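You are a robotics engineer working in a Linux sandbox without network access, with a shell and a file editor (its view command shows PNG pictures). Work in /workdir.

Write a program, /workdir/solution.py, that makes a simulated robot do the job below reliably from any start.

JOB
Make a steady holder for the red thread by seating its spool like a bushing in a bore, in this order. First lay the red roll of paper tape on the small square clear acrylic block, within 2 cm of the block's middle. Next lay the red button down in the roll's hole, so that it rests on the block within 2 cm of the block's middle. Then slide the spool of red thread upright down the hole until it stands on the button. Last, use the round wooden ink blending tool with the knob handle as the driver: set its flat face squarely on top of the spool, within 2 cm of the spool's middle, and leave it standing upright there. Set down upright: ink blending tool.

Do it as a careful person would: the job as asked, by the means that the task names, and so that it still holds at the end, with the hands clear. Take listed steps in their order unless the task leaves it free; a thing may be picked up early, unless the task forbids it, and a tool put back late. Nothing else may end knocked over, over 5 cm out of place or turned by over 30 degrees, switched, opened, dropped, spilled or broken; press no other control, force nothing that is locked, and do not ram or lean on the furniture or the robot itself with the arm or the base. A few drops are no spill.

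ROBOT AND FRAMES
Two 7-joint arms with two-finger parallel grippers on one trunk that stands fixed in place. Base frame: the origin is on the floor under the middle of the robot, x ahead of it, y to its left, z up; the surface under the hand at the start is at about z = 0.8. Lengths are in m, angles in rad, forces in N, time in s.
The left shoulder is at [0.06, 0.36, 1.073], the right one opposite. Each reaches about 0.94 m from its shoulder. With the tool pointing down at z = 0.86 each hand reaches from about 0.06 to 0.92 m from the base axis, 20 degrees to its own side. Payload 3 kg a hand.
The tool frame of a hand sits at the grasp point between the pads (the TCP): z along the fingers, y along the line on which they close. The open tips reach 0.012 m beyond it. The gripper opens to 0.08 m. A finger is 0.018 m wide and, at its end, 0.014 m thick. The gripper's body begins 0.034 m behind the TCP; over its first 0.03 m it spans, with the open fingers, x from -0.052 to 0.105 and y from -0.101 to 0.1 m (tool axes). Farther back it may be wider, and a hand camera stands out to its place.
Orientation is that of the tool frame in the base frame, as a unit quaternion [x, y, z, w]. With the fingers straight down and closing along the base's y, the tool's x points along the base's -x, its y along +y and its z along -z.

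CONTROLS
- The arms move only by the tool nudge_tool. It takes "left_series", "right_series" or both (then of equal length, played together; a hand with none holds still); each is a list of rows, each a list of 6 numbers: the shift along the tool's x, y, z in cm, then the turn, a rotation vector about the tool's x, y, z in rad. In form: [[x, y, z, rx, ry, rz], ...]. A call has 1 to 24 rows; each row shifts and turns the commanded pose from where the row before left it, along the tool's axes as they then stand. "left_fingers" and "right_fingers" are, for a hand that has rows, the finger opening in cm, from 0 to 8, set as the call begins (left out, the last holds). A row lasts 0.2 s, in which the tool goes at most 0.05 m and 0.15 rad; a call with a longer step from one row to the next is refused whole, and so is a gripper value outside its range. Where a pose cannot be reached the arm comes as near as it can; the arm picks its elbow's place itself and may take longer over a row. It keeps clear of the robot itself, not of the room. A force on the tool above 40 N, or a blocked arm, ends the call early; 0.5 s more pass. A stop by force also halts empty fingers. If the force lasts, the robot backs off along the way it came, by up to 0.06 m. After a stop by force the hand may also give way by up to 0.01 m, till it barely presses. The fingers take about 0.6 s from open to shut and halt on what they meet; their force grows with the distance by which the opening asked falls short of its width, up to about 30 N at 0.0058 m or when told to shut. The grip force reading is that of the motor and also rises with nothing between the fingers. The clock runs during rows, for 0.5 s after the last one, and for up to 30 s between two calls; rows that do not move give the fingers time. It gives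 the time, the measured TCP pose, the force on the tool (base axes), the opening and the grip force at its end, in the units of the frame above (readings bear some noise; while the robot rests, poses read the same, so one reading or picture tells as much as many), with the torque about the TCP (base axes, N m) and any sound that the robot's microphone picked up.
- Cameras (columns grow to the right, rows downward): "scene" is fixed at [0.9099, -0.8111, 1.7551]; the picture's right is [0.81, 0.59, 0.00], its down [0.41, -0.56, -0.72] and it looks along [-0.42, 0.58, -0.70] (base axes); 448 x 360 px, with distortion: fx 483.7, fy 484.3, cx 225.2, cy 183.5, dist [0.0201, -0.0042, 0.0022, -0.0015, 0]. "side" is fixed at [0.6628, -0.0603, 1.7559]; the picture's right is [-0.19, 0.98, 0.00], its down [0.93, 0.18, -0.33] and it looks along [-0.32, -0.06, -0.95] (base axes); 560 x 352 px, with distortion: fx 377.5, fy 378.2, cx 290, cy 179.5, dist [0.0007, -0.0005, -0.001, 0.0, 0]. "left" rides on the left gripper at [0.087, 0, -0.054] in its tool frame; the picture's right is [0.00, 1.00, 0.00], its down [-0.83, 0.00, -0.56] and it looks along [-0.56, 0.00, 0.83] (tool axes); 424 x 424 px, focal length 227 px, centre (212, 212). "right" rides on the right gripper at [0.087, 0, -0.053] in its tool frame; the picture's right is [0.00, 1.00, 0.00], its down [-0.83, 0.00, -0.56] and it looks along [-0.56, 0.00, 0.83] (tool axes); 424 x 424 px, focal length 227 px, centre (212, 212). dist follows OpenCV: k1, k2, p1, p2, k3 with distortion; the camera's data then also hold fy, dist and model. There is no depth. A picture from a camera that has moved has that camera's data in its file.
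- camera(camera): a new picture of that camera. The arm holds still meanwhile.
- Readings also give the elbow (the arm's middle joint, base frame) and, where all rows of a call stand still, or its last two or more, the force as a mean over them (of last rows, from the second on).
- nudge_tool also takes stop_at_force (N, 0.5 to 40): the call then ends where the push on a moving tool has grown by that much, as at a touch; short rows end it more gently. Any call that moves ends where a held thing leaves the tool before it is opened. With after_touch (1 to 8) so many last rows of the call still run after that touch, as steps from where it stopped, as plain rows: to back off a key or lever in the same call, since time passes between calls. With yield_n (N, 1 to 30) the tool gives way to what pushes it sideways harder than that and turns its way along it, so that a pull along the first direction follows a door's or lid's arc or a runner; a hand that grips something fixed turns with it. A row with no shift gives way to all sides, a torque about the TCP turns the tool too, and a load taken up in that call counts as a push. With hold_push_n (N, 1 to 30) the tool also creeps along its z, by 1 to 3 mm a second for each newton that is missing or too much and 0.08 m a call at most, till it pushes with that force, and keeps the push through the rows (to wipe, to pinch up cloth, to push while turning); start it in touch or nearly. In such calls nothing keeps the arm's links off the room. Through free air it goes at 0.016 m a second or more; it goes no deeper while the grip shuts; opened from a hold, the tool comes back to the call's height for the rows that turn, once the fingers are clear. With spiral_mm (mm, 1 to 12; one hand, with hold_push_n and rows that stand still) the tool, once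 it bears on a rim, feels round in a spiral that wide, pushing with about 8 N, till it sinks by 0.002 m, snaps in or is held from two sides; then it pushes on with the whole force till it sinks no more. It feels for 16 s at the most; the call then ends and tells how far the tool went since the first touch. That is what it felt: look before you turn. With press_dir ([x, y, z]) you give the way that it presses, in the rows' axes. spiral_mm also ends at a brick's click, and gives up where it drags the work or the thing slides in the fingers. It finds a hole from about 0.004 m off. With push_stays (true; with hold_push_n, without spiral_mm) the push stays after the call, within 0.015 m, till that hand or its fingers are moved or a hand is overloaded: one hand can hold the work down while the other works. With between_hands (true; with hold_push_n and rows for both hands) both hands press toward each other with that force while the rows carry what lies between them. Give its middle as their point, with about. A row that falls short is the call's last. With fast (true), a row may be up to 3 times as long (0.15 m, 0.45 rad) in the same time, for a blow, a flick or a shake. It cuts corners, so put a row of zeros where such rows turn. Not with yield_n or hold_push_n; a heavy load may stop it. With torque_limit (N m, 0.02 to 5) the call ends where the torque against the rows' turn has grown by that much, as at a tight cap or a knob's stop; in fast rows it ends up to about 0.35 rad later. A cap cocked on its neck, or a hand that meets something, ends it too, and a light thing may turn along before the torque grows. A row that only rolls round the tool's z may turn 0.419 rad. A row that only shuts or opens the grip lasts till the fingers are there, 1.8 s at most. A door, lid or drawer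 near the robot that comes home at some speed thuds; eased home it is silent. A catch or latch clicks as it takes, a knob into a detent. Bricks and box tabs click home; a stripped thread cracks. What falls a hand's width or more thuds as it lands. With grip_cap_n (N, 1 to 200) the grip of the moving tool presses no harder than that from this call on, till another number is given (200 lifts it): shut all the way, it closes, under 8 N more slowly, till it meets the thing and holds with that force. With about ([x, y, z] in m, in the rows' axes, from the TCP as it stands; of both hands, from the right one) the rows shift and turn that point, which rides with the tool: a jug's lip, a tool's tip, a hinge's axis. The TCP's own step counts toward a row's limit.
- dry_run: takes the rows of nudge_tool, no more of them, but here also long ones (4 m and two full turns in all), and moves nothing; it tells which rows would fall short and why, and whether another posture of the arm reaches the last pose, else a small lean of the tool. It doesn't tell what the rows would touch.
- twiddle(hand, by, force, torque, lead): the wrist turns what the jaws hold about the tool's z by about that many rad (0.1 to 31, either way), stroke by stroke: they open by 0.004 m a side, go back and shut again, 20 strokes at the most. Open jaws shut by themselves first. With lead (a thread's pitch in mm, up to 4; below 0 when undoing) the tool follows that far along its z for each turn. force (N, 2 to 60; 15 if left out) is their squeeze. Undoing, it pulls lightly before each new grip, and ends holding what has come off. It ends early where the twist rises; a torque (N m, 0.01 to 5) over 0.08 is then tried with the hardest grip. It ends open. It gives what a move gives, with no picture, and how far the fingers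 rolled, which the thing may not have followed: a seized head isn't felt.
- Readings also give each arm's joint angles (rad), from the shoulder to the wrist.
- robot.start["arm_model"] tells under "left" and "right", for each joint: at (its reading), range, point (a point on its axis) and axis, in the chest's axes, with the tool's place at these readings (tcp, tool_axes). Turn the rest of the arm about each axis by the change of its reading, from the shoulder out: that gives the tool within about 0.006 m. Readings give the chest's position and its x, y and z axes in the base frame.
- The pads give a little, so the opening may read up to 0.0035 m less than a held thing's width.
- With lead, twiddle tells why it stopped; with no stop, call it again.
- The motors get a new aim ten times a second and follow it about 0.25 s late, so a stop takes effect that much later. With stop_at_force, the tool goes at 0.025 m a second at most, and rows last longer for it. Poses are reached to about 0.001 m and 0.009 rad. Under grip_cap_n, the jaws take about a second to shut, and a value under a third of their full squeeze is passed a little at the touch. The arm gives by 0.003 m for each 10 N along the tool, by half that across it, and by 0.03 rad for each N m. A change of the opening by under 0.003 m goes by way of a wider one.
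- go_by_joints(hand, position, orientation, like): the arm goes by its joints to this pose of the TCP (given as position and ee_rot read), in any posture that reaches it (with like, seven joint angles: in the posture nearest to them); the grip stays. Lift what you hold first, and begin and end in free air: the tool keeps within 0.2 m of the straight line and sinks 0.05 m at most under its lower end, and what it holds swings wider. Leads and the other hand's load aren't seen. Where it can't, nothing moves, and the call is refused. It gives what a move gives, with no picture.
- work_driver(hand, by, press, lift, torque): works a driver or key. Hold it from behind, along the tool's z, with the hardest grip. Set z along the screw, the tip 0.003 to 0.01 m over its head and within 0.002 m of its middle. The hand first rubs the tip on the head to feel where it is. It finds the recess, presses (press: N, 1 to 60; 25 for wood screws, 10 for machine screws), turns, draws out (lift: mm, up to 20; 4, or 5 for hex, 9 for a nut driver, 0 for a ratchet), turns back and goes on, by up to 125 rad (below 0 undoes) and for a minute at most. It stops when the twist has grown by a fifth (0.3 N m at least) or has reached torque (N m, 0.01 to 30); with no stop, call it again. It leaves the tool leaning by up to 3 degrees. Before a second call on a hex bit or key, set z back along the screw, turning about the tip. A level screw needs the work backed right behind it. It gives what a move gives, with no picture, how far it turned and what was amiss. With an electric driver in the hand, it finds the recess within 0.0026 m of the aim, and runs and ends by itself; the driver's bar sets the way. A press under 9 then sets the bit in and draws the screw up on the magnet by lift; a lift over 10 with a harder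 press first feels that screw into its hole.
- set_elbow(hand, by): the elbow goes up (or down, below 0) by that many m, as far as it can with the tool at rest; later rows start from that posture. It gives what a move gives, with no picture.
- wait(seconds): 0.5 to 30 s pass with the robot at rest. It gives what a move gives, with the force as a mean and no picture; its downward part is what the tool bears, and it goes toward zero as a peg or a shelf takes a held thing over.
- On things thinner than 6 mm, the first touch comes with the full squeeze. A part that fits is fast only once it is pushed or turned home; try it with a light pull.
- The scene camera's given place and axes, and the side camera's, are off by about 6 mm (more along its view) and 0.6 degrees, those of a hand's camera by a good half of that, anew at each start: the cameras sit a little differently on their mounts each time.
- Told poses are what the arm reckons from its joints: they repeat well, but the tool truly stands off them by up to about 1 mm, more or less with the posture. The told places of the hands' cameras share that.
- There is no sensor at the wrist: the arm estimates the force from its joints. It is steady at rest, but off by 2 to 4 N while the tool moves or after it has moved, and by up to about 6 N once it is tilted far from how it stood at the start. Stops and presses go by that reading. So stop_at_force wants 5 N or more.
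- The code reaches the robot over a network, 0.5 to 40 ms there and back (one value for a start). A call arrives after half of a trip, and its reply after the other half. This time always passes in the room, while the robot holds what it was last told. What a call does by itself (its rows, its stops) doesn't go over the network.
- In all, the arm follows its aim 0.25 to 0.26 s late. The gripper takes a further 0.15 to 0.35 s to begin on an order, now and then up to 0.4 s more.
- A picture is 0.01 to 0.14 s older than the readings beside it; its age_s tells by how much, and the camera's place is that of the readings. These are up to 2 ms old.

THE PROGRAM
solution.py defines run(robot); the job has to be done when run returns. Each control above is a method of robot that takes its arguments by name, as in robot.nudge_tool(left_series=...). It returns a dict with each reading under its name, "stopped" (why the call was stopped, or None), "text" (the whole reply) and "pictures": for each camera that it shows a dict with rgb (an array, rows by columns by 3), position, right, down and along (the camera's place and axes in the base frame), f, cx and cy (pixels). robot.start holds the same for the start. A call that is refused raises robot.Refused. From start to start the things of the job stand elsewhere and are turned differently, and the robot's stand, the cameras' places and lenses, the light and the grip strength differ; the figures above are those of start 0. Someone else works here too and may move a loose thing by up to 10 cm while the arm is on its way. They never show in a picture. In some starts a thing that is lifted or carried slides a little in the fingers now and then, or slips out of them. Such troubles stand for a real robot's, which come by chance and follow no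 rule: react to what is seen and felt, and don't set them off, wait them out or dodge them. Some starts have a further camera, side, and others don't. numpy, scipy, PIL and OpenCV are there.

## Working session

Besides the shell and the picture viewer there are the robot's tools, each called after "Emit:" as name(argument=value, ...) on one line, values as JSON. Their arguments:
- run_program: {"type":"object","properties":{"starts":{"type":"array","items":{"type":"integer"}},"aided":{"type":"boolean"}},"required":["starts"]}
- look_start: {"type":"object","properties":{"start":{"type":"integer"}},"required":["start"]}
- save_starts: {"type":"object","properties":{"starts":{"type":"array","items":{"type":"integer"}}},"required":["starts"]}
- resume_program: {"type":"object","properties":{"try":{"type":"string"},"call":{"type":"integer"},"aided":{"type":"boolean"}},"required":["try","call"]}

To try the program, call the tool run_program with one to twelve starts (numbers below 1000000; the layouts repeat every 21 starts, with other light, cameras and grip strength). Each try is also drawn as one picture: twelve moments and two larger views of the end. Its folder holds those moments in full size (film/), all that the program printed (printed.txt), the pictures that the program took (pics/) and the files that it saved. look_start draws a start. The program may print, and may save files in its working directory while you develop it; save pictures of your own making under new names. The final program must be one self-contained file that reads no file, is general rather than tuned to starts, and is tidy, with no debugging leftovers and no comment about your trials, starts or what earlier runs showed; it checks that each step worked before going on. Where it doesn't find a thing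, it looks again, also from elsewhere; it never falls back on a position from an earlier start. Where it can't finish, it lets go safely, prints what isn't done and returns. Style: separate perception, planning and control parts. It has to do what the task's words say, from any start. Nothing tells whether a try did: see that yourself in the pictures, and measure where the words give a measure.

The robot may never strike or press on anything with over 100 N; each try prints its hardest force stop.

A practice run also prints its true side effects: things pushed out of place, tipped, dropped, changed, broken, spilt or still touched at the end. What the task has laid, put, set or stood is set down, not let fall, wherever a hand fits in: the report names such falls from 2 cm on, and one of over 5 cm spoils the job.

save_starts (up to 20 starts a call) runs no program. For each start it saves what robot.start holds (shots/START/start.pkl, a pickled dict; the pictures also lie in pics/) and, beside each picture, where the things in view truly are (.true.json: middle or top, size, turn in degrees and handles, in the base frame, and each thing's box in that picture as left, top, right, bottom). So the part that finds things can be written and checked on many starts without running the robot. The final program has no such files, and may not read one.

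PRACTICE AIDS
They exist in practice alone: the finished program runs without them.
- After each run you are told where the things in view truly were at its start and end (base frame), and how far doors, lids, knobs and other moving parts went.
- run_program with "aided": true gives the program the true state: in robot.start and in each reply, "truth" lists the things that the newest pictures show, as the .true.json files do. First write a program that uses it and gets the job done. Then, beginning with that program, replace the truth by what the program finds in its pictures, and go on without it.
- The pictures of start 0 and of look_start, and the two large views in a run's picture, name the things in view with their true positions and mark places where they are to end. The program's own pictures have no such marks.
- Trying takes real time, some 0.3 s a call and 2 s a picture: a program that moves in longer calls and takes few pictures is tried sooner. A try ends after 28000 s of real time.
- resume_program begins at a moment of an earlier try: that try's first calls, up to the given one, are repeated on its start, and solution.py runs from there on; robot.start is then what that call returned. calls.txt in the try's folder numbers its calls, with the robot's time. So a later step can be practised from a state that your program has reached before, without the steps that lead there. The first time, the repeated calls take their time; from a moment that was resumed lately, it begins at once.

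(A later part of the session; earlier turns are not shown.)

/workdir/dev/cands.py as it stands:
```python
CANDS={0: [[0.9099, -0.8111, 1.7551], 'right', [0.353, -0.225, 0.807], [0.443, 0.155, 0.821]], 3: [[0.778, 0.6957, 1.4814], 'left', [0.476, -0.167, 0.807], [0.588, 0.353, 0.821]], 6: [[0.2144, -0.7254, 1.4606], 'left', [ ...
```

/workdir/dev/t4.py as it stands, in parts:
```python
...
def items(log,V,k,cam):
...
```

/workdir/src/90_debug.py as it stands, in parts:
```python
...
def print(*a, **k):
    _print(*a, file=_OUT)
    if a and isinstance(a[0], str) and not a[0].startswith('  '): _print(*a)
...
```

Emit:
run_program(starts=[131,3,10,11,13,14,17,19,21,30], aided=true)

```text
start 131: the program ran to its end; ended at 86 s after 58 calls; force stops 0; side effects: none; picture: runs/066_start131/film.png
truly, at the start (base frame, m): red paper tape roll middle [0.449, -0.205, 0.807], turned 91.0 degrees; small acrylic block middle [0.612, -0.058, 0.809], turned -75.0 degrees; button middle [0.493, -0.133, 0.802], turned 178.0 degrees; thread spool middle [0.467, 0.376, 0.821], turned -129.0 degrees; ink blending tool middle [0.441, -0.08, 0.832], turned 130.0 degrees; large acrylic block middle [0.555, 0.225, 0.806], turned -82.0 degrees; white background card middle [0.57, 0.35, 0.8], turned -94.0 degrees; button middle [0.455, -0.25, 0.802], turned -90.0 degrees; cream note card middle [0.655, 0.225, 0.8], turned -87.0 degrees; medium silver snowflake middle [0.627, -0.048, 0.804], turned -88.0 degrees; white card panel middle [0.668, -0.055, 0.804], turned -129.0 degrees; large silver snowflake middle [0.684, -0.084, 0.804], turned -33.0 degrees; grid paper pad middle [0.674, -0.061, 0.802], turned -90.0 degrees; noel stamp middle [0.735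, 0.32, 0.813], turned -100.0 degrees; small silver snowflake middle [0.669, -0.017, 0.804], turned -67.0 degrees; blue ink pad lid middle [0.755, 0.225, 0.812], turned -95.0 degrees
truly, at the end (base frame, m): red paper tape roll middle [0.451, -0.203, 0.807], turned 91.0 degrees; small acrylic block middle [0.612, -0.058, 0.809], turned -75.0 degrees; button middle [0.493, -0.133, 0.802], turned 178.0 degrees; thread spool middle [0.444, -0.203, 0.834], turned 135.0 degrees; ink blending tool middle [0.441, -0.08, 0.832], turned 130.0 degrees; button middle [0.455, -0.25, 0.802], turned -90.0 degrees; teal sparkle pen middle [0.527, -0.415, 0.806], turned 92.0 degrees; silver sparkle pen middle [0.564, -0.418, 0.806], turned 95.0 degrees; medium silver snowflake middle [0.627, -0.048, 0.804], turned -88.0 degrees; fine-tip glue bottle middle [0.455, -0.45, 0.812], turned -90.0 degrees; glue nozzle middle [0.495, -0.45, 0.812], turned -90.0 degrees; gold sparkle pen middle [0.601, -0.422, 0.806], turned 98.0 degrees; large silver snowflake middle [0.684, -0.084, 0.804], turned -33.0 degrees; wax picker middle [0.635, -0.397, 0.804], turned -3.0 degrees; white card panel middle [0.668, -0.055, 0.804], turned -129.0 degrees; grid paper pad middle [0.674, -0.061, 0.802], turned -90.0 degrees
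truly, parts that move: star punch button slides from 0 (shut) to 8 (open) mm: -0 at the start, -0 to -0 on the way, -0 at the end
(14, 25, 0)
r -2,-2 y91 t0 sp t27 x-2.7 v-0 h-0.1 y135

start 3: the program ran to its end; ended at 78 s after 53 calls; force stops 0; side effects: none; picture: runs/066_start3/film.png
truly, at the start (base frame, m): red paper tape roll middle [0.476, -0.167, 0.807], turned -82.0 degrees; small acrylic block middle [0.712, -0.008, 0.809], turned -75.0 degrees; button middle [0.416, -0.197, 0.802], turned 38.0 degrees; thread spool middle [0.588, 0.353, 0.821], turned -23.0 degrees; ink blending tool middle [0.462, 0.05, 0.832], turned -61.0 degrees; button middle [0.555, -0.2, 0.802], turned -90.0 degrees; medium silver snowflake middle [0.727, 0.003, 0.804], turned -88.0 degrees; large silver snowflake middle [0.784, -0.034, 0.804], turned -33.0 degrees; white card panel middle [0.768, -0.005, 0.804], turned -129.0 degrees; grid paper pad middle [0.774, -0.011, 0.802], turned -90.0 degrees; small silver snowflake middle [0.769, 0.033, 0.804], turned -67.0 degrees; aqua snowflake middle [0.882, -0.178, 0.817], turned -77.0 degrees; large acrylic block middle [0.655, 0.275, 0.806], turned -82.0 degrees; scratched cutting plate middle [0.901, -0.157, 0.814], turned -96.0 degrees; white background card middle [0.67, 0.4, 0.8], turned -94.0 degrees; silver sparkle pen middle [0.664, -0.368, 0.806], turned 95.0 degrees
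truly, at the end (base frame, m): red paper tape roll middle [0.479, -0.166, 0.807], turned -81.0 degrees; small acrylic block middle [0.712, -0.008, 0.809], turned -75.0 degrees; button middle [0.416, -0.197, 0.802], turned 38.0 degrees; thread spool middle [0.471, -0.167, 0.834], turned -104.0 degrees; ink blending tool middle [0.462, 0.05, 0.832], turned -61.0 degrees; button middle [0.555, -0.2, 0.802], turned -90.0 degrees; teal sparkle pen middle [0.627, -0.364, 0.806], turned 92.0 degrees; fine-tip glue bottle middle [0.555, -0.4, 0.812], turned -90.0 degrees; glue nozzle middle [0.595, -0.4, 0.812], turned -90.0 degrees; silver sparkle pen middle [0.664, -0.368, 0.806], turned 95.0 degrees; gold sparkle pen middle [0.701, -0.372, 0.806], turned 98.0 degrees; teal pen cap middle [0.629, -0.42, 0.806], turned 92.0 degrees; medium silver snowflake middle [0.727, 0.003, 0.804], turned -88.0 degrees; wax picker middle [0.735, -0.347, 0.804], turned -3.0 degrees; silver pen cap middle [0.669, -0.424, 0.806], turned 95.0 degrees; white card panel middle [0.768, -0.005, 0.804], turned -129.0 degrees
truly, parts that move: star punch button slides from 0 (shut) to 8 (open) mm: -0 at the start, -0 to -0 on the way, -0 at the end
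(14, 25, 0)
r -3,-0 y-81 t0 sp t28 x-2.0 v-0 h0.1 y-104

start 10: the program crashed; ended at 28 s after 12 calls; force stops 1, the hardest at 40 N; side effects: none; picture: runs/066_start10/film.png
truly, at the start (base frame, m): red paper tape roll middle [0.312, -0.089, 0.807], turned 141.0 degrees; small acrylic block middle [0.612, -0.008, 0.809], turned -75.0 degrees; button middle [0.375, -0.008, 0.802], turned -165.0 degrees; thread spool middle [0.413, 0.167, 0.821], turned -76.0 degrees; ink blending tool middle [0.42, 0.32, 0.832], turned 46.0 degrees; button middle [0.455, -0.2, 0.802], turned -90.0 degrees; large acrylic block middle [0.555, 0.275, 0.806], turned -82.0 degrees; white background card middle [0.57, 0.4, 0.8], turned -94.0 degrees; medium silver snowflake middle [0.627, 0.003, 0.804], turned -88.0 degrees; large silver snowflake middle [0.684, -0.034, 0.804], turned -33.0 degrees; white card panel middle [0.668, -0.005, 0.804], turned -129.0 degrees; grid paper pad middle [0.674, -0.011, 0.802], turned -90.0 degrees; teal sparkle pen middle [0.527, -0.364, 0.806], turned 92.0 degrees; cream note card middle [0.655, 0.275, 0.8], turned -87.0 degrees; silver sparkle pen middle [0.564, -0.368, 0.806], turned 95.0 degrees; small silver snowflake middle [0.669, 0.033, 0.804], turned -67.0 degrees
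truly, at the end (base frame, m): red paper tape roll middle [0.312, -0.089, 0.807], turned 141.0 degrees; small acrylic block middle [0.612, -0.008, 0.809], turned -75.0 degrees; button middle [0.375, -0.008, 0.802], turned -165.0 degrees; thread spool middle [0.435, 0.217, 0.821], turned -67.0 degrees; ink blending tool middle [0.42, 0.32, 0.832], turned 46.0 degrees; large acrylic block middle [0.555, 0.275, 0.806], turned -82.0 degrees; cream note card middle [0.655, 0.275, 0.8], turned -87.0 degrees; medium silver snowflake middle [0.627, 0.003, 0.804], turned -88.0 degrees; white background card middle [0.57, 0.4, 0.8], turned -94.0 degrees; small silver snowflake middle [0.669, 0.033, 0.804], turned -67.0 degrees; white card panel middle [0.668, -0.005, 0.804], turned -129.0 degrees; grid paper pad middle [0.674, -0.011, 0.802], turned -90.0 degrees; large silver snowflake middle [0.684, -0.034, 0.804], turned -33.0 degrees; blue ink pad lid middle [0.755, 0.275, 0.812], turned -95.0 degrees; blue ink pad middle [0.755, 0.275, 0.807], turned -95.0 degrees; button middle [0.455, -0.2, 0.802], turned -90.0 degrees
(20, 27, 0)
Traceback (most recent call last):
  File "solution.py", line 1400, in run
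    print(a); walk(L,*a)
              ~~~~^^^^^^
  File "solution.py", line 1388, in walk
    L.centre_roll(0); L.take_spool(0.041); L.land(-0.0009,R(11)); L.release()
                      ~~~~~~~~~~~~^^^^^^^
  File "solution.py", line 1324, in take_spool
    arm.move(Pose(at_height(c,0.841),h0)); arm.set_opening(0); y=arm.axes[:,1]; a=arm.tcp@y; arm.set_opening(0.044)
    ~~~~~~~~^^^^^^^^^^^^^^^^^^^^^^^^^^^^^
  File "solution.py", line 1191, in move
    raise Trouble(f"the {self.side} arm was stopped ({stopped})")
<run_path>.Trouble: the left arm was stopped (stopped in row 3 (left hand): the force on the tool passed its limit at 40 N (the readings are from after the stop); the commanded pose is now the measured one)

start 11: the program ran to its end; ended at 80 s after 57 calls; force stops 0; side effects: spool red tipped; picture: runs/066_start11/film.png
truly, at the start (base frame, m): red paper tape roll middle [0.453, -0.152, 0.807], turned 178.0 degrees; small acrylic block middle [0.662, -0.008, 0.809], turned -75.0 degrees; button middle [0.529, -0.237, 0.802], turned 15.0 degrees; thread spool middle [0.47, 0.342, 0.821], turned -110.0 degrees; ink blending tool middle [0.499, 0.271, 0.832], turned -133.0 degrees; wax picker middle [0.685, -0.347, 0.804], turned -3.0 degrees; button middle [0.505, -0.2, 0.802], turned -90.0 degrees; silver sparkle pen middle [0.614, -0.368, 0.806], turned 95.0 degrees; gold sparkle pen middle [0.651, -0.372, 0.806], turned 98.0 degrees; teal sparkle pen middle [0.577, -0.364, 0.806], turned 92.0 degrees; aqua snowflake middle [0.832, -0.178, 0.817], turned -77.0 degrees; large silver snowflake middle [0.734, -0.034, 0.804], turned -33.0 degrees; scratched cutting plate middle [0.851, -0.157, 0.814], turned -96.0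 degrees; glue nozzle middle [0.545, -0.4, 0.812], turned -90.0 degrees; frosted base plate middle [0.852, -0.162, 0.807], turned -97.0 degrees; silver pen cap middle [0.619, -0.424, 0.806], turned 95.0 degrees
truly, at the end (base frame, m): red paper tape roll middle [0.456, -0.151, 0.807], turned 177.0 degrees; small acrylic block middle [0.662, -0.008, 0.809], turned -75.0 degrees; button middle [0.529, -0.237, 0.802], turned 15.0 degrees; thread spool middle [0.413, -0.13, 0.821], turned -2.0 degrees; ink blending tool middle [0.499, 0.271, 0.832], turned -133.0 degrees; button middle [0.505, -0.2, 0.802], turned -90.0 degrees; teal sparkle pen middle [0.577, -0.364, 0.806], turned 92.0 degrees; fine-tip glue bottle middle [0.505, -0.4, 0.812], turned -90.0 degrees; silver sparkle pen middle [0.614, -0.368, 0.806], turned 95.0 degrees; glue nozzle middle [0.545, -0.4, 0.812], turned -90.0 degrees; medium silver snowflake middle [0.677, 0.003, 0.804], turned -88.0 degrees; gold sparkle pen middle [0.651, -0.372, 0.806], turned 98.0 degrees; teal pen cap middle [0.579, -0.42, 0.806], turned 92.0 degrees; wax picker middle [0.685, -0.347, 0.804], turned -3.0 degrees; white card panel middle [0.718, -0.005, 0.804], turned -129.0 degrees; large silver snowflake middle [0.734, -0.034, 0.804], turned -33.0 degrees
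truly, parts that move: die press crank turns from 0 (shut) to 1440 (open) degrees: 0 at the start, 0 to 0 on the way, 0 at the end; star punch button slides from 0 (shut) to 8 (open) mm: -0 at the start, -0 to -0 on the way, -0 at the end
(14, 25, 0)
r -2,-2 y177 t0 sp t180 x47.6 v-5 h27.5 y-2

start 13: the program ran to its end; ended at 80 s after 55 calls; force stops 0; side effects: none; picture: runs/066_start13/film.png
truly, at the start (base frame, m): red paper tape roll middle [0.415, -0.08, 0.807], turned 54.0 degrees; small acrylic block middle [0.712, -0.058, 0.809], turned -75.0 degrees; button middle [0.368, -0.225, 0.802], turned 15.0 degrees; thread spool middle [0.477, 0.347, 0.821], turned 139.0 degrees; ink blending tool middle [0.449, 0.15, 0.832], turned 43.0 degrees; button middle [0.555, -0.25, 0.802], turned -90.0 degrees; medium silver snowflake middle [0.727, -0.048, 0.804], turned -88.0 degrees; white card panel middle [0.768, -0.055, 0.804], turned -129.0 degrees; grid paper pad middle [0.774, -0.061, 0.802], turned -90.0 degrees; small silver snowflake middle [0.769, -0.017, 0.804], turned -67.0 degrees; large silver snowflake middle [0.784, -0.084, 0.804], turned -33.0 degrees; large acrylic block middle [0.655, 0.225, 0.806], turned -82.0 degrees; white background card middle [0.67, 0.35, 0.8], turned -94.0 degrees; teal sparkle pen middle [0.627, -0.415, 0.806], turned 92.0 degrees; silver sparkle pen middle [0.664, -0.418, 0.806], turned 95.0 degrees; fine-tip glue bottle middle [0.555, -0.45, 0.812], turned -90.0 degrees
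truly, at the end (base frame, m): red paper tape roll middle [0.419, -0.081, 0.807], turned 56.0 degrees; small acrylic block middle [0.712, -0.058, 0.809], turned -75.0 degrees; thread spool middle [0.411, -0.081, 0.833], turned 51.0 degrees; ink blending tool middle [0.449, 0.15, 0.832], turned 43.0 degrees; button middle [0.555, -0.25, 0.802], turned -90.0 degrees; medium silver snowflake middle [0.727, -0.048, 0.804], turned -88.0 degrees; white card panel middle [0.768, -0.055, 0.804], turned -129.0 degrees; small silver snowflake middle [0.769, -0.017, 0.804], turned -67.0 degrees; grid paper pad middle [0.774, -0.061, 0.802], turned -90.0 degrees; large silver snowflake middle [0.784, -0.084, 0.804], turned -33.0 degrees; teal sparkle pen middle [0.627, -0.415, 0.806], turned 92.0 degrees; large acrylic block middle [0.655, 0.225, 0.806], turned -82.0 degrees; fine-tip glue bottle middle [0.555, -0.45, 0.812], turned -90.0 degrees; silver sparkle pen middle [0.664, -0.418, 0.806], turned 95.0 degrees; glue nozzle middle [0.595, -0.45, 0.812], turned -90.0 degrees; gold sparkle pen middle [0.701, -0.422, 0.806], turned 98.0 degrees
truly, parts that move: star punch button slides from 0 (shut) to 8 (open) mm: -0 at the start, -0 to -0 on the way, -0 at the end
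(22, 25, 0)
r -4,1 y56 t0 sp t28 x-2.1 v-0 h-0.9 y51

start 14: the program ran to its end; ended at 72 s after 43 calls; force stops 0; side effects: none; picture: runs/066_start14/film.png
truly, at the start (base frame, m): red paper tape roll middle [0.37, -0.2, 0.807], turned -168.0 degrees; small acrylic block middle [0.612, -0.008, 0.809], turned -75.0 degrees; button middle [0.462, -0.336, 0.802], turned 15.0 degrees; thread spool middle [0.496, 0.062, 0.821], turned 2.0 degrees; ink blending tool middle [0.383, 0.068, 0.832], turned -7.0 degrees; small silver snowflake middle [0.669, 0.033, 0.804], turned -67.0 degrees; medium silver snowflake middle [0.627, 0.003, 0.804], turned -88.0 degrees; white card panel middle [0.668, -0.005, 0.804], turned -129.0 degrees; large acrylic block middle [0.555, 0.275, 0.806], turned -82.0 degrees; grid paper pad middle [0.674, -0.011, 0.802], turned -90.0 degrees; cream note card middle [0.655, 0.275, 0.8], turned -87.0 degrees; large silver snowflake middle [0.684, -0.034, 0.804], turned -33.0 degrees; blue ink pad lid middle [0.755, 0.275, 0.812], turned -95.0 degrees; blue ink pad middle [0.755, 0.275, 0.807], turned -95.0 degrees; fine-tip glue bottle middle [0.455, -0.4, 0.812], turned -90.0 degrees; glue nozzle middle [0.495, -0.4, 0.812], turned -90.0 degrees
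truly, at the end (base frame, m): red paper tape roll middle [0.38, -0.111, 0.807], turned -163.0 degrees; small acrylic block middle [0.612, -0.008, 0.809], turned -75.0 degrees; button middle [0.462, -0.336, 0.802], turned 15.0 degrees; thread spool middle [0.365, -0.198, 0.821], turned 40.0 degrees; ink blending tool middle [0.383, 0.068, 0.832], turned -7.0 degrees; button middle [0.455, -0.2, 0.802], turned -90.0 degrees; fine-tip glue bottle middle [0.455, -0.4, 0.812], turned -90.0 degrees; teal sparkle pen middle [0.527, -0.364, 0.806], turned 92.0 degrees; glue nozzle middle [0.495, -0.4, 0.812], turned -90.0 degrees; silver sparkle pen middle [0.564, -0.368, 0.806], turned 95.0 degrees; teal pen cap middle [0.529, -0.42, 0.806], turned 92.0 degrees; gold sparkle pen middle [0.601, -0.372, 0.806], turned 98.0 degrees; silver pen cap middle [0.569, -0.424, 0.806], turned 95.0 degrees; wax picker middle [0.635, -0.347, 0.804], turned -3.0 degrees; medium silver snowflake middle [0.627, 0.003, 0.804], turned -88.0 degrees; gold pen cap middle [0.608, -0.427, 0.806], turned 98.0 degrees
(22, 20, 0)
r -1,-89 y-163 t0

start 17: the program ran to its end; ended at 71 s after 49 calls; force stops 0; side effects: spool red tipped; picture: runs/066_start17/film.png
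truly, at the start (base frame, m): red paper tape roll middle [0.462, -0.198, 0.807], turned 77.0 degrees; small acrylic block middle [0.612, -0.058, 0.809], turned -75.0 degrees; button middle [0.282, -0.089, 0.802], turned 174.0 degrees; thread spool middle [0.353, 0.146, 0.821], turned 20.0 degrees; ink blending tool middle [0.426, 0.223, 0.832], turned 118.0 degrees; large acrylic block middle [0.555, 0.225, 0.806], turned -82.0 degrees; white background card middle [0.57, 0.35, 0.8], turned -94.0 degrees; cream note card middle [0.655, 0.225, 0.8], turned -87.0 degrees; button middle [0.455, -0.25, 0.802], turned -90.0 degrees; medium silver snowflake middle [0.627, -0.048, 0.804], turned -88.0 degrees; large silver snowflake middle [0.684, -0.084, 0.804], turned -33.0 degrees; white card panel middle [0.668, -0.055, 0.804], turned -129.0 degrees; grid paper pad middle [0.674, -0.061, 0.802], turned -90.0 degrees; noel stamp middle [0.735, 0.32, 0.813], turned -100.0 degrees; small silver snowflake middle [0.669, -0.017, 0.804], turned -67.0 degrees; blue ink pad lid middle [0.755, 0.225, 0.812], turned -95.0 degrees
truly, at the end (base frame, m): red paper tape roll middle [0.482, -0.196, 0.807], turned 76.0 degrees; small acrylic block middle [0.612, -0.058, 0.809], turned -75.0 degrees; button middle [0.282, -0.089, 0.802], turned 174.0 degrees; thread spool middle [0.456, -0.189, 0.821], turned 99.0 degrees; ink blending tool middle [0.426, 0.223, 0.832], turned 118.0 degrees; button middle [0.455, -0.25, 0.802], turned -90.0 degrees; teal sparkle pen middle [0.527, -0.415, 0.806], turned 92.0 degrees; medium silver snowflake middle [0.627, -0.048, 0.804], turned -88.0 degrees; silver sparkle pen middle [0.564, -0.418, 0.806], turned 95.0 degrees; large silver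 snowflake middle [0.684, -0.084, 0.804], turned -33.0 degrees; white card panel middle [0.668, -0.055, 0.804], turned -129.0 degrees; grid paper pad middle [0.674, -0.061, 0.802], turned -90.0 degrees; gold sparkle pen middle [0.601, -0.422, 0.806], turned 98.0 degrees; fine-tip glue bottle middle [0.455, -0.45, 0.812], turned -90.0 degrees; glue nozzle middle [0.495, -0.45, 0.812], turned -90.0 degrees; wax picker middle [0.635, -0.397, 0.804], turned -3.0 degrees
(14, 30, 0)
r -19,-6 y76 t0 sp t115 x7.5 v-1 h15.1 y99

start 19: the program ran to its end; ended at 77 s after 54 calls; force stops 0; side effects: spool red tipped; picture: runs/066_start19/film.png
truly, at the start (base frame, m): red paper tape roll middle [0.397, -0.197, 0.807], turned -78.0 degrees; small acrylic block middle [0.662, -0.058, 0.809], turned -75.0 degrees; button middle [0.515, -0.376, 0.802], turned -1.0 degrees; thread spool middle [0.545, 0.051, 0.821], turned -8.0 degrees; ink blending tool middle [0.333, -0.061, 0.832], turned 94.0 degrees; glue nozzle middle [0.545, -0.45, 0.812], turned -90.0 degrees; fine-tip glue bottle middle [0.505, -0.45, 0.812], turned -90.0 degrees; teal sparkle pen middle [0.577, -0.414, 0.806], turned 92.0 degrees; silver sparkle pen middle [0.614, -0.418, 0.806], turned 95.0 degrees; teal pen cap middle [0.579, -0.47, 0.806], turned 92.0 degrees; gold sparkle pen middle [0.651, -0.422, 0.806], turned 98.0 degrees; silver pen cap middle [0.619, -0.474, 0.806], turned 95.0 degrees; gold pen cap middle [0.658, -0.477, 0.806], turned 98.0 degrees; wax picker middle [0.685, -0.397, 0.804], turned -3.0 degrees; button middle [0.505, -0.25, 0.802], turned -90.0 degrees; medium snowflake die middle [0.595, -0.575, 0.8], turned -90.0 degrees
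truly, at the end (base frame, m): red paper tape roll middle [0.421, -0.192, 0.807], turned -81.0 degrees; small acrylic block middle [0.662, -0.058, 0.809], turned -75.0 degrees; button middle [0.515, -0.376, 0.802], turned -1.0 degrees; thread spool middle [0.395, -0.196, 0.821], turned 170.0 degrees; ink blending tool middle [0.333, -0.061, 0.832], turned 94.0 degrees; button middle [0.505, -0.25, 0.802], turned -90.0 degrees; teal sparkle pen middle [0.577, -0.414, 0.806], turned 92.0 degrees; fine-tip glue bottle middle [0.505, -0.45, 0.812], turned -90.0 degrees; glue nozzle middle [0.545, -0.45, 0.812], turned -90.0 degrees; silver sparkle pen middle [0.614, -0.418, 0.806], turned 95.0 degrees; medium silver snowflake middle [0.677, -0.047, 0.804], turned -88.0 degrees; gold sparkle pen middle [0.651, -0.422, 0.806], turned 98.0 degrees; teal pen cap middle [0.579, -0.47, 0.806], turned 92.0 degrees; wax picker middle [0.685, -0.397, 0.804], turned -3.0 degrees; white card panel middle [0.718, -0.055, 0.804], turned -129.0 degrees; grid paper pad middle [0.724, -0.061, 0.802], turned -90.0 degrees
(22, 30, 0)
r -20,-14 y-81 t0 sp t115 x2.7 v14 h15.1 y170

start 21: the program ran to its end; ended at 56 s after 31 calls; force stops 0; side effects: spool red tipped; spool red on the floor; picture: runs/066_start21/film.png
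truly, at the start (base frame, m): red paper tape roll middle [0.353, -0.225, 0.807], turned -166.0 degrees; small acrylic block middle [0.662, -0.058, 0.809], turned -75.0 degrees; button middle [0.532, -0.38, 0.802], turned 92.0 degrees; thread spool middle [0.443, 0.155, 0.821], turned 37.0 degrees; ink blending tool middle [0.366, 0.137, 0.832], turned 111.0 degrees; button middle [0.505, -0.25, 0.802], turned -90.0 degrees; large acrylic block middle [0.605, 0.225, 0.806], turned -82.0 degrees; teal sparkle pen middle [0.577, -0.415, 0.806], turned 92.0 degrees; silver sparkle pen middle [0.614, -0.418, 0.806], turned 95.0 degrees; white background card middle [0.62, 0.35, 0.8], turned -94.0 degrees; gold sparkle pen middle [0.651, -0.422, 0.806], turned 98.0 degrees; glue nozzle middle [0.545, -0.45, 0.812], turned -90.0 degrees; fine-tip glue bottle middle [0.505, -0.45, 0.812], turned -90.0 degrees; wax picker middle [0.685, -0.397, 0.804], turned -3.0 degrees; cream note card middle [0.705, 0.225, 0.8], turned -87.0 degrees; teal pen cap middle [0.579, -0.47, 0.806], turned 92.0 degrees
truly, at the end (base frame, m): red paper tape roll middle [0.352, -0.225, 0.807], turned -166.0 degrees; small acrylic block middle [0.662, -0.058, 0.809], turned -75.0 degrees; button middle [0.532, -0.38, 0.802], turned 92.0 degrees; thread spool middle [-0.067, -0.385, 0.014], turned 69.0 degrees; ink blending tool middle [0.366, 0.137, 0.832], turned 111.0 degrees; button middle [0.505, -0.25, 0.802], turned -90.0 degrees; fine-tip glue bottle middle [0.505, -0.45, 0.812], turned -90.0 degrees; teal sparkle pen middle [0.577, -0.415, 0.806], turned 92.0 degrees; glue nozzle middle [0.545, -0.45, 0.812], turned -90.0 degrees; silver sparkle pen middle [0.614, -0.418, 0.806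], turned 95.0 degrees; teal pen cap middle [0.579, -0.47, 0.806], turned 92.0 degrees; gold sparkle pen middle [0.651, -0.422, 0.806], turned 98.0 degrees; silver pen cap middle [0.619, -0.474, 0.806], turned 95.0 degrees; medium silver snowflake middle [0.677, -0.048, 0.804], turned -88.0 degrees; wax picker middle [0.685, -0.397, 0.804], turned -3.0 degrees; art brush middle [0.565, 0.57, 0.805], turned -88.0 degrees
(28, 23, 0)
r 1,-0 y-166 t0

start 30: the program ran to its end; ended at 80 s after 59 calls; force stops 0; side effects: spool red tipped; picture: runs/066_start30/film.png
truly, at the start (base frame, m): red paper tape roll middle [0.386, -0.15, 0.807], turned 68.0 degrees; small acrylic block middle [0.612, -0.108, 0.809], turned -75.0 degrees; button middle [0.475, -0.349, 0.802], turned -122.0 degrees; thread spool middle [0.399, 0.083, 0.821], turned 161.0 degrees; ink blending tool middle [0.316, 0.11, 0.832], turned -61.0 degrees; large acrylic block middle [0.555, 0.175, 0.806], turned -82.0 degrees; cream note card middle [0.655, 0.175, 0.8], turned -87.0 degrees; button middle [0.455, -0.3, 0.802], turned -90.0 degrees; white background card middle [0.57, 0.3, 0.8], turned -94.0 degrees; blue ink pad lid middle [0.755, 0.175, 0.812], turned -95.0 degrees; noel stamp middle [0.735, 0.27, 0.813], turned -100.0 degrees; silver sparkle pen middle [0.564, -0.468, 0.806], turned 95.0 degrees; teal sparkle pen middle [0.527, -0.464, 0.806], turned 92.0 degrees; wax picker middle [0.635, -0.447, 0.804], turned -3.0 degrees; blue ink pad middle [0.755, 0.175, 0.807], turned -95.0 degrees; gold sparkle pen middle [0.601, -0.472, 0.806], turned 98.0 degrees
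truly, at the end (base frame, m): red paper tape roll middle [0.389, -0.15, 0.807], turned 68.0 degrees; small acrylic block middle [0.612, -0.108, 0.809], turned -75.0 degrees; button middle [0.475, -0.349, 0.802], turned -122.0 degrees; thread spool middle [0.339, -0.133, 0.821], turned -37.0 degrees; ink blending tool middle [0.316, 0.11, 0.832], turned -61.0 degrees; button middle [0.455, -0.3, 0.802], turned -90.0 degrees; medium silver snowflake middle [0.627, -0.097, 0.804], turned -88.0 degrees; white card panel middle [0.668, -0.105, 0.804], turned -129.0 degrees; grid paper pad middle [0.674, -0.111, 0.802], turned -90.0 degrees; small silver snowflake middle [0.669, -0.067, 0.804], turned -67.0 degrees; large silver snowflake middle [0.684, -0.134, 0.804], turned -33.0 degrees; teal sparkle pen middle [0.527, -0.464, 0.806], turned 92.0 degrees; silver sparkle pen middle [0.564, -0.468, 0.806], turned 95.0 degrees; fine-tip glue bottle middle [0.455, -0.5, 0.812], turned -90.0 degrees; glue nozzle middle [0.495, -0.5, 0.812], turned -90.0 degrees; large acrylic block middle [0.555, 0.175, 0.806], turned -82.0 degrees
(10, 27, 0)
r -3,-1 y68 t0
```

```bash
cd /workdir; for s in 131 13 19; do echo == $s; cut -d'|' -f1,3,4 runs/066_start$s/log.txt | sed 's/ w [0-9.]*$//' ; done; for s in 3 11 17 30; do echo == $s; grep rel runs/066_start$s/log.txt; grep -o ' t[0-9]* x[-0-9.]* v[-0-9]* h[-0-9.]*' runs/066_start$s/log.txt | awk '{printf "%s/%s ",$1,$4}'; echo; done
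```

```text
== 131
rel 90
roll | F 0 1 0 | r 0,-0 y91 t0
w 0.0269 load [-0.0004  0.0001  0.0412]
land | F 0 0 0 | r 0,-0 y91 t0 sp t11 x-2.1 v1 h-0.1 y139
released | F 1 1 0 | r 0,-0 y91 t0 sp t13 x-1.8 v-1 h0.1 y139
touch | F 0 1 0 | r 0,-0 y91 t0 sp t13 x-1.8 v-0 h0.1 y139
drag | F -1 -1 3 | r 0,1 y91 t1 sp t17 x-1.3 v-1 h0.5 y138
drag | F 0 -1 5 | r 0,1 y91 t0 sp t21 x-1.7 v-1 h-0.0 y137
drag | F 0 1 3 | r 0,1 y91 t0 sp t25 x-2.1 v-1 h0.6 y136
F10 | F 0 1 5 | r 0,1 y91 t0 sp t26 x-2.4 v-1 h-0.3 y136
F10 | F 1 0 7 | r 0,1 y91 t0 sp t25 x-2.1 v-1 h-0.4 y136
F14 | F 1 1 10 | r 0,1 y91 t0 sp t25 x-2.1 v-1 h-0.4 y136
F14 | F 1 1 11 | r 0,1 y91 t0 sp t26 x-2.4 v-1 h-0.3 y135
F14 | F 2 -1 13 | r 0,1 y91 t0 sp t25 x-2.1 v-0 h-0.4 y135
F14 | F 1 -3 14 | r 0,1 y91 t0 sp t24 x-2.7 v-0 h-0.6 y135
F14 | F 2 -4 15 | r 0,1 y91 t1 sp t24 x-1.7 v1 h-0.6 y135
F14 | F 1 -3 12 | r 0,1 y92 t1 sp t26 x-2.4 v2 h-0.3 y134
F14 | F 4 -5 15 | r 0,2 y92 t2 sp t27 x-2.7 v2 h-0.1 y134
F14 | F 1 -2 14 | r -1,2 y92 t0 sp t25 x-2.0 v1 h-0.4 y135
F14 | F 2 0 12 | r -1,2 y92 t0 sp t25 x-2.0 v1 h-0.4 y135
F14 | F 2 3 13 | r -1,2 y92 t0 sp t25 x-2.1 v-0 h-0.4 y135
F14 | F 2 5 12 | r -1,2 y92 t1 sp t26 x-2.4 v-0 h-0.3 y135
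F14 | F 3 5 12 | r -1,1 y92 t1 sp t27 x-2.7 v-0 h-0.1 y135
F14 | F 2 5 15 | r -1,1 y92 t2 sp t26 x-2.4 v-1 h-0.3 y136
F14 | F 2 5 16 | r -2,-0 y92 t3 sp t26 x-2.4 v-2 h-0.3 y136
F14 | F 3 4 16 | r -2,-1 y92 t4 sp t26 x-2.4 v-2 h0.7 y137
F14 | F 3 3 14 | r -2,-2 y92 t2 sp t25 x-3.1 v-1 h-0.4 y136
F14 | F 2 2 14 | r -2,-2 y91 t0 sp t25 x-3.1 v-0 h-0.4 y136
F14 | F 1 -1 14 | r -2,-2 y91 t0 sp t24 x-2.7 v-0 h-0.6 y136
F14 | F 1 -4 14 | r -2,-2 y91 t0 sp t25 x-3.1 v-0 h-0.4 y136
up | F -1 0 0 | r -2,-2 y91 t0 sp t27 x-2.7 v-0 h-0.1 y135
== 13
rel 126
roll | F 1 1 0 | r -0,0 y54 t0
w 0.0269 load [0.0001 0.0001 0.0402]
land | F 2 0 1 | r -0,0 y54 t0 sp t11 x-1.1 v-0 h-0.1 y51
released | F 1 -1 -1 | r -0,0 y54 t0 sp t11 x-1.1 v-1 h-0.1 y51
touch | F 1 1 0 | r -0,0 y54 t0 sp t11 x-1.1 v-1 h-0.1 y50
drag | F 0 0 2 | r -0,0 y54 t0 sp t13 x-0.8 v-0 h0.1 y51
drag | F 0 -1 5 | r 1,-0 y54 t1 sp t16 x-1.9 v-0 h0.4 y51
drag | F 0 -1 6 | r 1,1 y55 t1 sp t21 x-1.7 v-1 h1.0 y51
drag | F 0 0 2 | r 1,-0 y55 t0 sp t29 x-2.4 v-0 h0.2 y51
F10 | F 2 0 6 | r 1,-0 y55 t0 sp t28 x-3.1 v1 h0.1 y51
F10 | F 2 0 8 | r 1,-0 y55 t0 sp t27 x-2.7 v1 h-0.1 y50
F22 | F 3 -1 12 | r 1,-0 y55 t0 sp t25 x-3.1 v1 h-0.4 y50
F22 | F 3 -1 16 | r -0,0 y55 t0 sp t25 x-2.1 v1 h-0.4 y50
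F22 | F 4 -3 19 | r -0,1 y55 t0 sp t26 x-2.4 v-0 h-1.3 y50
F22 | F 4 -5 22 | r -0,1 y55 t1 sp t25 x-2.1 v1 h-1.4 y49
F22 | F 4 -5 22 | r -0,1 y55 t2 sp t26 x-2.4 v2 h-1.3 y49
F22 | F 5 -6 23 | r -1,2 y55 t2 sp t26 x-2.4 v2 h-0.3 y49
F22 | F 5 -6 23 | r -1,3 y56 t3 sp t27 x-2.7 v3 h-0.1 y49
F22 | F 5 -4 22 | r -2,4 y56 t1 sp t26 x-2.4 v1 h-0.3 y49
F22 | F 4 -1 20 | r -2,4 y56 t0 sp t25 x-2.1 v1 h-0.4 y49
F22 | F 3 2 21 | r -2,4 y56 t0 sp t25 x-2.1 v-0 h-1.4 y49
F22 | F 3 3 21 | r -2,4 y56 t0 sp t24 x-1.7 v-0 h-1.6 y50
F22 | F 3 5 20 | r -2,3 y56 t0 sp t26 x-2.4 v-0 h-1.3 y50
F22 | F 4 6 22 | r -2,3 y56 t1 sp t26 x-2.4 v-1 h-1.3 y51
F22 | F 5 7 23 | r -3,3 y56 t2 sp t26 x-2.4 v-2 h-0.3 y51
F22 | F 4 7 22 | r -3,2 y56 t3 sp t27 x-2.7 v-2 h-0.1 y51
F22 | F 4 5 22 | r -3,1 y56 t1 sp t26 x-2.4 v-1 h-1.3 y51
F22 | F 4 1 22 | r -3,1 y56 t0 sp t24 x-2.7 v-0 h-0.6 y50
F22 | F 4 -1 24 | r -4,1 y56 t0 sp t24 x-1.7 v-0 h-1.6 y50
F22 | F 4 -4 23 | r -4,1 y56 t0 sp t25 x-2.1 v-0 h-1.4 y50
up | F 2 0 0 | r -4,1 y56 t0 sp t28 x-2.1 v-0 h-0.9 y51
== 19
rel 234
roll | F 3 -2 0 | r -0,-0 y-78 t0
w 0.027 load [-0.0002 -0.      0.0415]
land | F 2 0 0 | r 1,0 y-78 t0 sp t11 x-1.5 v-1 h1.9 y19
released | F 1 -2 0 | r 1,0 y-78 t0 sp t16 x-3.6 v2 h-0.6 y20
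touch | F 1 -1 1 | r 1,0 y-78 t0 sp t16 x-3.6 v2 h-0.6 y20
drag | F -1 1 4 | r 1,-1 y-78 t1 sp t19 x-3.7 v3 h-0.3 y21
drag | F 0 -1 3 | r 1,-1 y-78 t2 sp t22 x-2.6 v2 h0.1 y22
drag | F 1 1 4 | r 2,-1 y-78 t2 sp t26 x-3.0 v3 h0.7 y23
drag | F 1 -2 2 | r 2,-1 y-79 t3 sp t29 x-2.7 v2 h0.2 y24
F10 | F 1 0 8 | r 2,-2 y-79 t2 sp t30 x-3.4 v3 h0.4 y24
F10 | F 0 -1 9 | r 1,-3 y-79 t1 sp t31 x-2.8 v4 h-0.4 y24
F22 | F 4 3 18 | r 1,-3 y-79 t1 sp t29 x-3.1 v3 h-0.8 y24
F22 | F 4 4 18 | r 2,-4 y-79 t1 sp t31 x-3.7 v3 h-0.4 y24
F22 | F 7 4 23 | r 2,-4 y-79 t0 sp t31 x-4.1 v4 h-0.4 y23
F22 | F 8 -1 23 | r 1,-4 y-79 t0 sp t33 x-3.9 v5 h-1.0 y23
F22 | F 9 -3 23 | r 1,-4 y-79 t0 sp t32 x-3.6 v5 h-0.2 y23
F22 | F 9 -5 22 | r 0,-3 y-79 t1 sp t33 x-4.8 v4 h0.0 y22
F22 | F 10 -5 19 | r -1,-4 y-79 t2 sp t34 x-4.6 v5 h0.2 y21
F22 | F 8 1 23 | r -1,-3 y-79 t0 sp t32 x-4.5 v4 h-1.2 y20
F22 | F 6 3 23 | r -2,-3 y-79 t0 sp t30 x-3.8 v4 h-0.6 y20
F22 | F 4 3 24 | r -2,-4 y-79 t0 sp t28 x-3.2 v4 h-0.9 y21
F22 | F 3 4 18 | r -2,-4 y-79 t0 sp t28 x-3.2 v4 h-0.9 y21
F22 | F 3 8 27 | r -1,-5 y-79 t2 sp t28 x-3.7 v3 h-0.9 y22
F22 | F 2 6 18 | r -2,-6 y-79 t2 sp t29 x-3.1 v3 h-0.8 y23
F22 | F 2 8 24 | r -1,-7 y-79 t3 sp t30 x-3.0 v2 h-0.6 y24
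F22 | F 5 3 19 | r -4,-14 y-79 t0 sp t37 x-3.8 v4 h-0.1 y23
F22 | F 9 0 21 | r -4,-14 y-79 t0 sp t36 x-4.8 v5 h-0.4 y22
F22 | F 10 -2 21 | r -5,-14 y-79 t1 sp t37 x-4.2 v5 h-0.1 y22
F22 | F 11 -2 23 | r -5,-13 y-79 t1 sp t38 x-4.5 v5 h0.1 y22
F22 | F 1 -1 -1 | r -20,-14 y-81 t0 sp t140 x10.3 v17 h26.4 y178
up | F 3 -1 -1 | r -20,-14 y-81 t0 sp t115 x2.7 v14 h15.1 y170
== 3
rel 270
released | -0.8 -0.7 39.8 | F 1 -1 0 | r 1,0 y-82 t0 sp t11 x-2.3 v-1 h-0.1 y-104 w 43.8
t11/h-0.1 t11/h-0.1 t11/h-0.1 t15/h0.3 t19/h0.7 t22/h0.1 t31/h-0.4 t29/h0.2 t27/h-0.1 t27/h-0.1 t26/h-0.3 t25/h-0.4 t26/h-0.3 t26/h-0.3 t26/h-0.3 t27/h-0.1 t25/h-0.4 t24/h-0.6 t25/h-0.4 t26/h-0.3 t26/h-0.3 t26/h-0.3 t26/h-0.3 t27/h-0.1 t25/h-0.4 t25/h-0.4 t23/h-0.7 t25/h-0.4 t28/h0.1 
== 11
rel 342
released | -1.0 -0.0 39.6 | F -1 0 0 | r 0,0 y178 t0 sp t11 x-0.9 v0 h-0.1 y143 w 43.6
t11/h-0.1 t11/h-0.1 t5/h-0.4 t6/h-0.3 t9/h-0.2 t13/h0.1 t17/h0.5 t21/h1.0 t28/h0.1 t27/h-0.1 t25/h-0.4 t25/h-0.4 t25/h-0.4 t24/h-0.6 t24/h-0.6 t25/h0.6 t25/h0.6 t25/h0.6 t26/h-0.3 t26/h-0.3 t26/h-0.3 t26/h-0.3 t26/h-0.3 t26/h0.7 t26/h0.7 t25/h0.6 t26/h-0.3 t26/h-0.3 t24/h-0.6 t24/h-0.6 t180/h27.5 
== 17
rel 90
released | -0.5 0.1 41.5 | F 0 0 0 | r 0,0 y77 t0 sp t12 x-1.1 v-1 h0.0 y37 w 43.5
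t11/h0.9 t12/h0.0 t11/h-0.1 t14/h0.2 t17/h0.5 t21/h-0.0 t26/h-0.3 t31/h0.6 t31/h-0.4 t31/h-0.4 t30/h-0.6 t30/h-0.6 t30/h-0.6 t30/h-0.6 t31/h-0.4 t31/h0.6 t31/h0.6 t31/h-0.4 t31/h-0.4 t30/h-0.6 t31/h-0.4 t31/h-0.4 t33/h0.0 t59/h2.0 t115/h15.1 
== 30
rel 90
released | -0.8 -0.1 42.1 | F 2 -1 -1 | r 1,0 y68 t0 sp t6 x-2.2 v0 h-0.3 y177 w 43.7
t11/h1.9 t6/h-0.3 t6/h-0.3 t9/h-0.2 t12/h0.0 t16/h-0.6 t21/h-0.0 t27/h-0.1 t26/h-0.3 t26/h-0.3 t27/h-0.1 t27/h-0.1 t28/h0.1 t27/h-0.1 t27/h-0.1 t28/h0.1 t28/h1.1 t27/h-0.1 t27/h-0.1 t28/h0.1 t27/h-0.1 t28/h1.1 t29/h1.2 t29/h1.2 t28/h2.1 t28/h1.1 t27/h-0.1 t26/h-0.3 t27/h-0.1 
```

```bash
cd /workdir; sed -n 28,90p src/30_planning.py; python3 -c "
exec(open('dev/cands.py').read()); print({k:v[1] for k,v in CANDS.items()})"
```

```text
    The camera looks along the compass angle heading, lean raises its side of the hand, and bank
    tips the hand sideways.
    """
    position: np.ndarray
    heading: float
    lean: float = 0.0
    bank: float = 0.0

    @property
    def axes(self):
        return (FINGERS_DOWN * Rotation.from_euler("ZYX", [-self.heading, self.lean, self.bank])).as_matrix()

    def facing(self, axes):
        """With other tool axes; the heading changes by less than half a turn."""
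        back, lean, bank = (FINGERS_DOWN.inv() * Rotation.from_matrix(axes)).as_euler("ZYX")
        turn = (np.pi - back - self.heading) % (2 * np.pi) - np.pi
        return Pose(self.position, self.heading + turn, lean, bank)

    def turned(self, turn):
        return self.facing(Rotation.from_rotvec(turn).as_matrix() @ self.axes)

    def moved(self, shift):
        return replace(self, position=self.position + shift)

    def at_least(self, z):
        return replace(self, position=at_height(self.position, max(z, self.position[2])))


@dataclass(frozen=True)
class Reach:
    """Where an arm can go. spin is the way, +1 or -1, in which its last joint turns farther."""
    shoulder: np.ndarray
    spin: float
    setbacks: list = field(default_factory=list)  # poses in which the arm has failed

    def bearing(self, point):
        return float(np.arctan2(point[1] - self.shoulder[1], point[0] - self.shoulder[0]))

    def heading(self, point, turn):
        return self.bearing(point) + self.spin * turn

    def heading_along(self, point, way):
        """The heading for a compass angle, counted so that it lies in the last joint's range if it can."""
        turn = (self.spin * (way - self.bearing(point)) - TURN_RANGE[0]) % (2 * np.pi) + TURN_RANGE[0]
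        return self.heading(point, turn)

    def headings(self, point):
        return self.heading(point, np.radians(np.arange(-90, 181, 15)))

    def stretch(self, pose):
        """The distance from the shoulder to the wrist."""
        along = pose.axes[:, 2]
        flange = pose.position - WRIST_BEHIND_TCP * along - self.shoulder
        outward = flange - (flange @ along) * along
        return float(np.linalg.norm(flange - WRIST_OFFSET * outward / np.linalg.norm(outward)))

    def margin(self, pose):
        """How far a pose lies within reach; below zero it does not."""
        if not TURN_RANGE[0] <= self.spin * (pose.heading - self.bearing(pose.position)) <= TURN_RANGE[1]:
            return -1.0
        return min(self.stretch(pose) - WRIST_REACH[0], WRIST_REACH[1] - self.stretch(pose))

    def doubt(self, pose):
{0: 'right', 3: 'left', 6: 'left', 9: 'right', 10: 'left', 11: 'left', 12: 'right', 13: 'left', 14: 'right', 17: 'right', 18: 'left', 19: 'right', 21: 'right', 24: 'left', 27: 'left', 30: 'right', 31: 'left', 32: 'left', 33: 'right', 34: 'left', 35: 'right', 38: 'right', 39: 'left', 131: 'left'}
```

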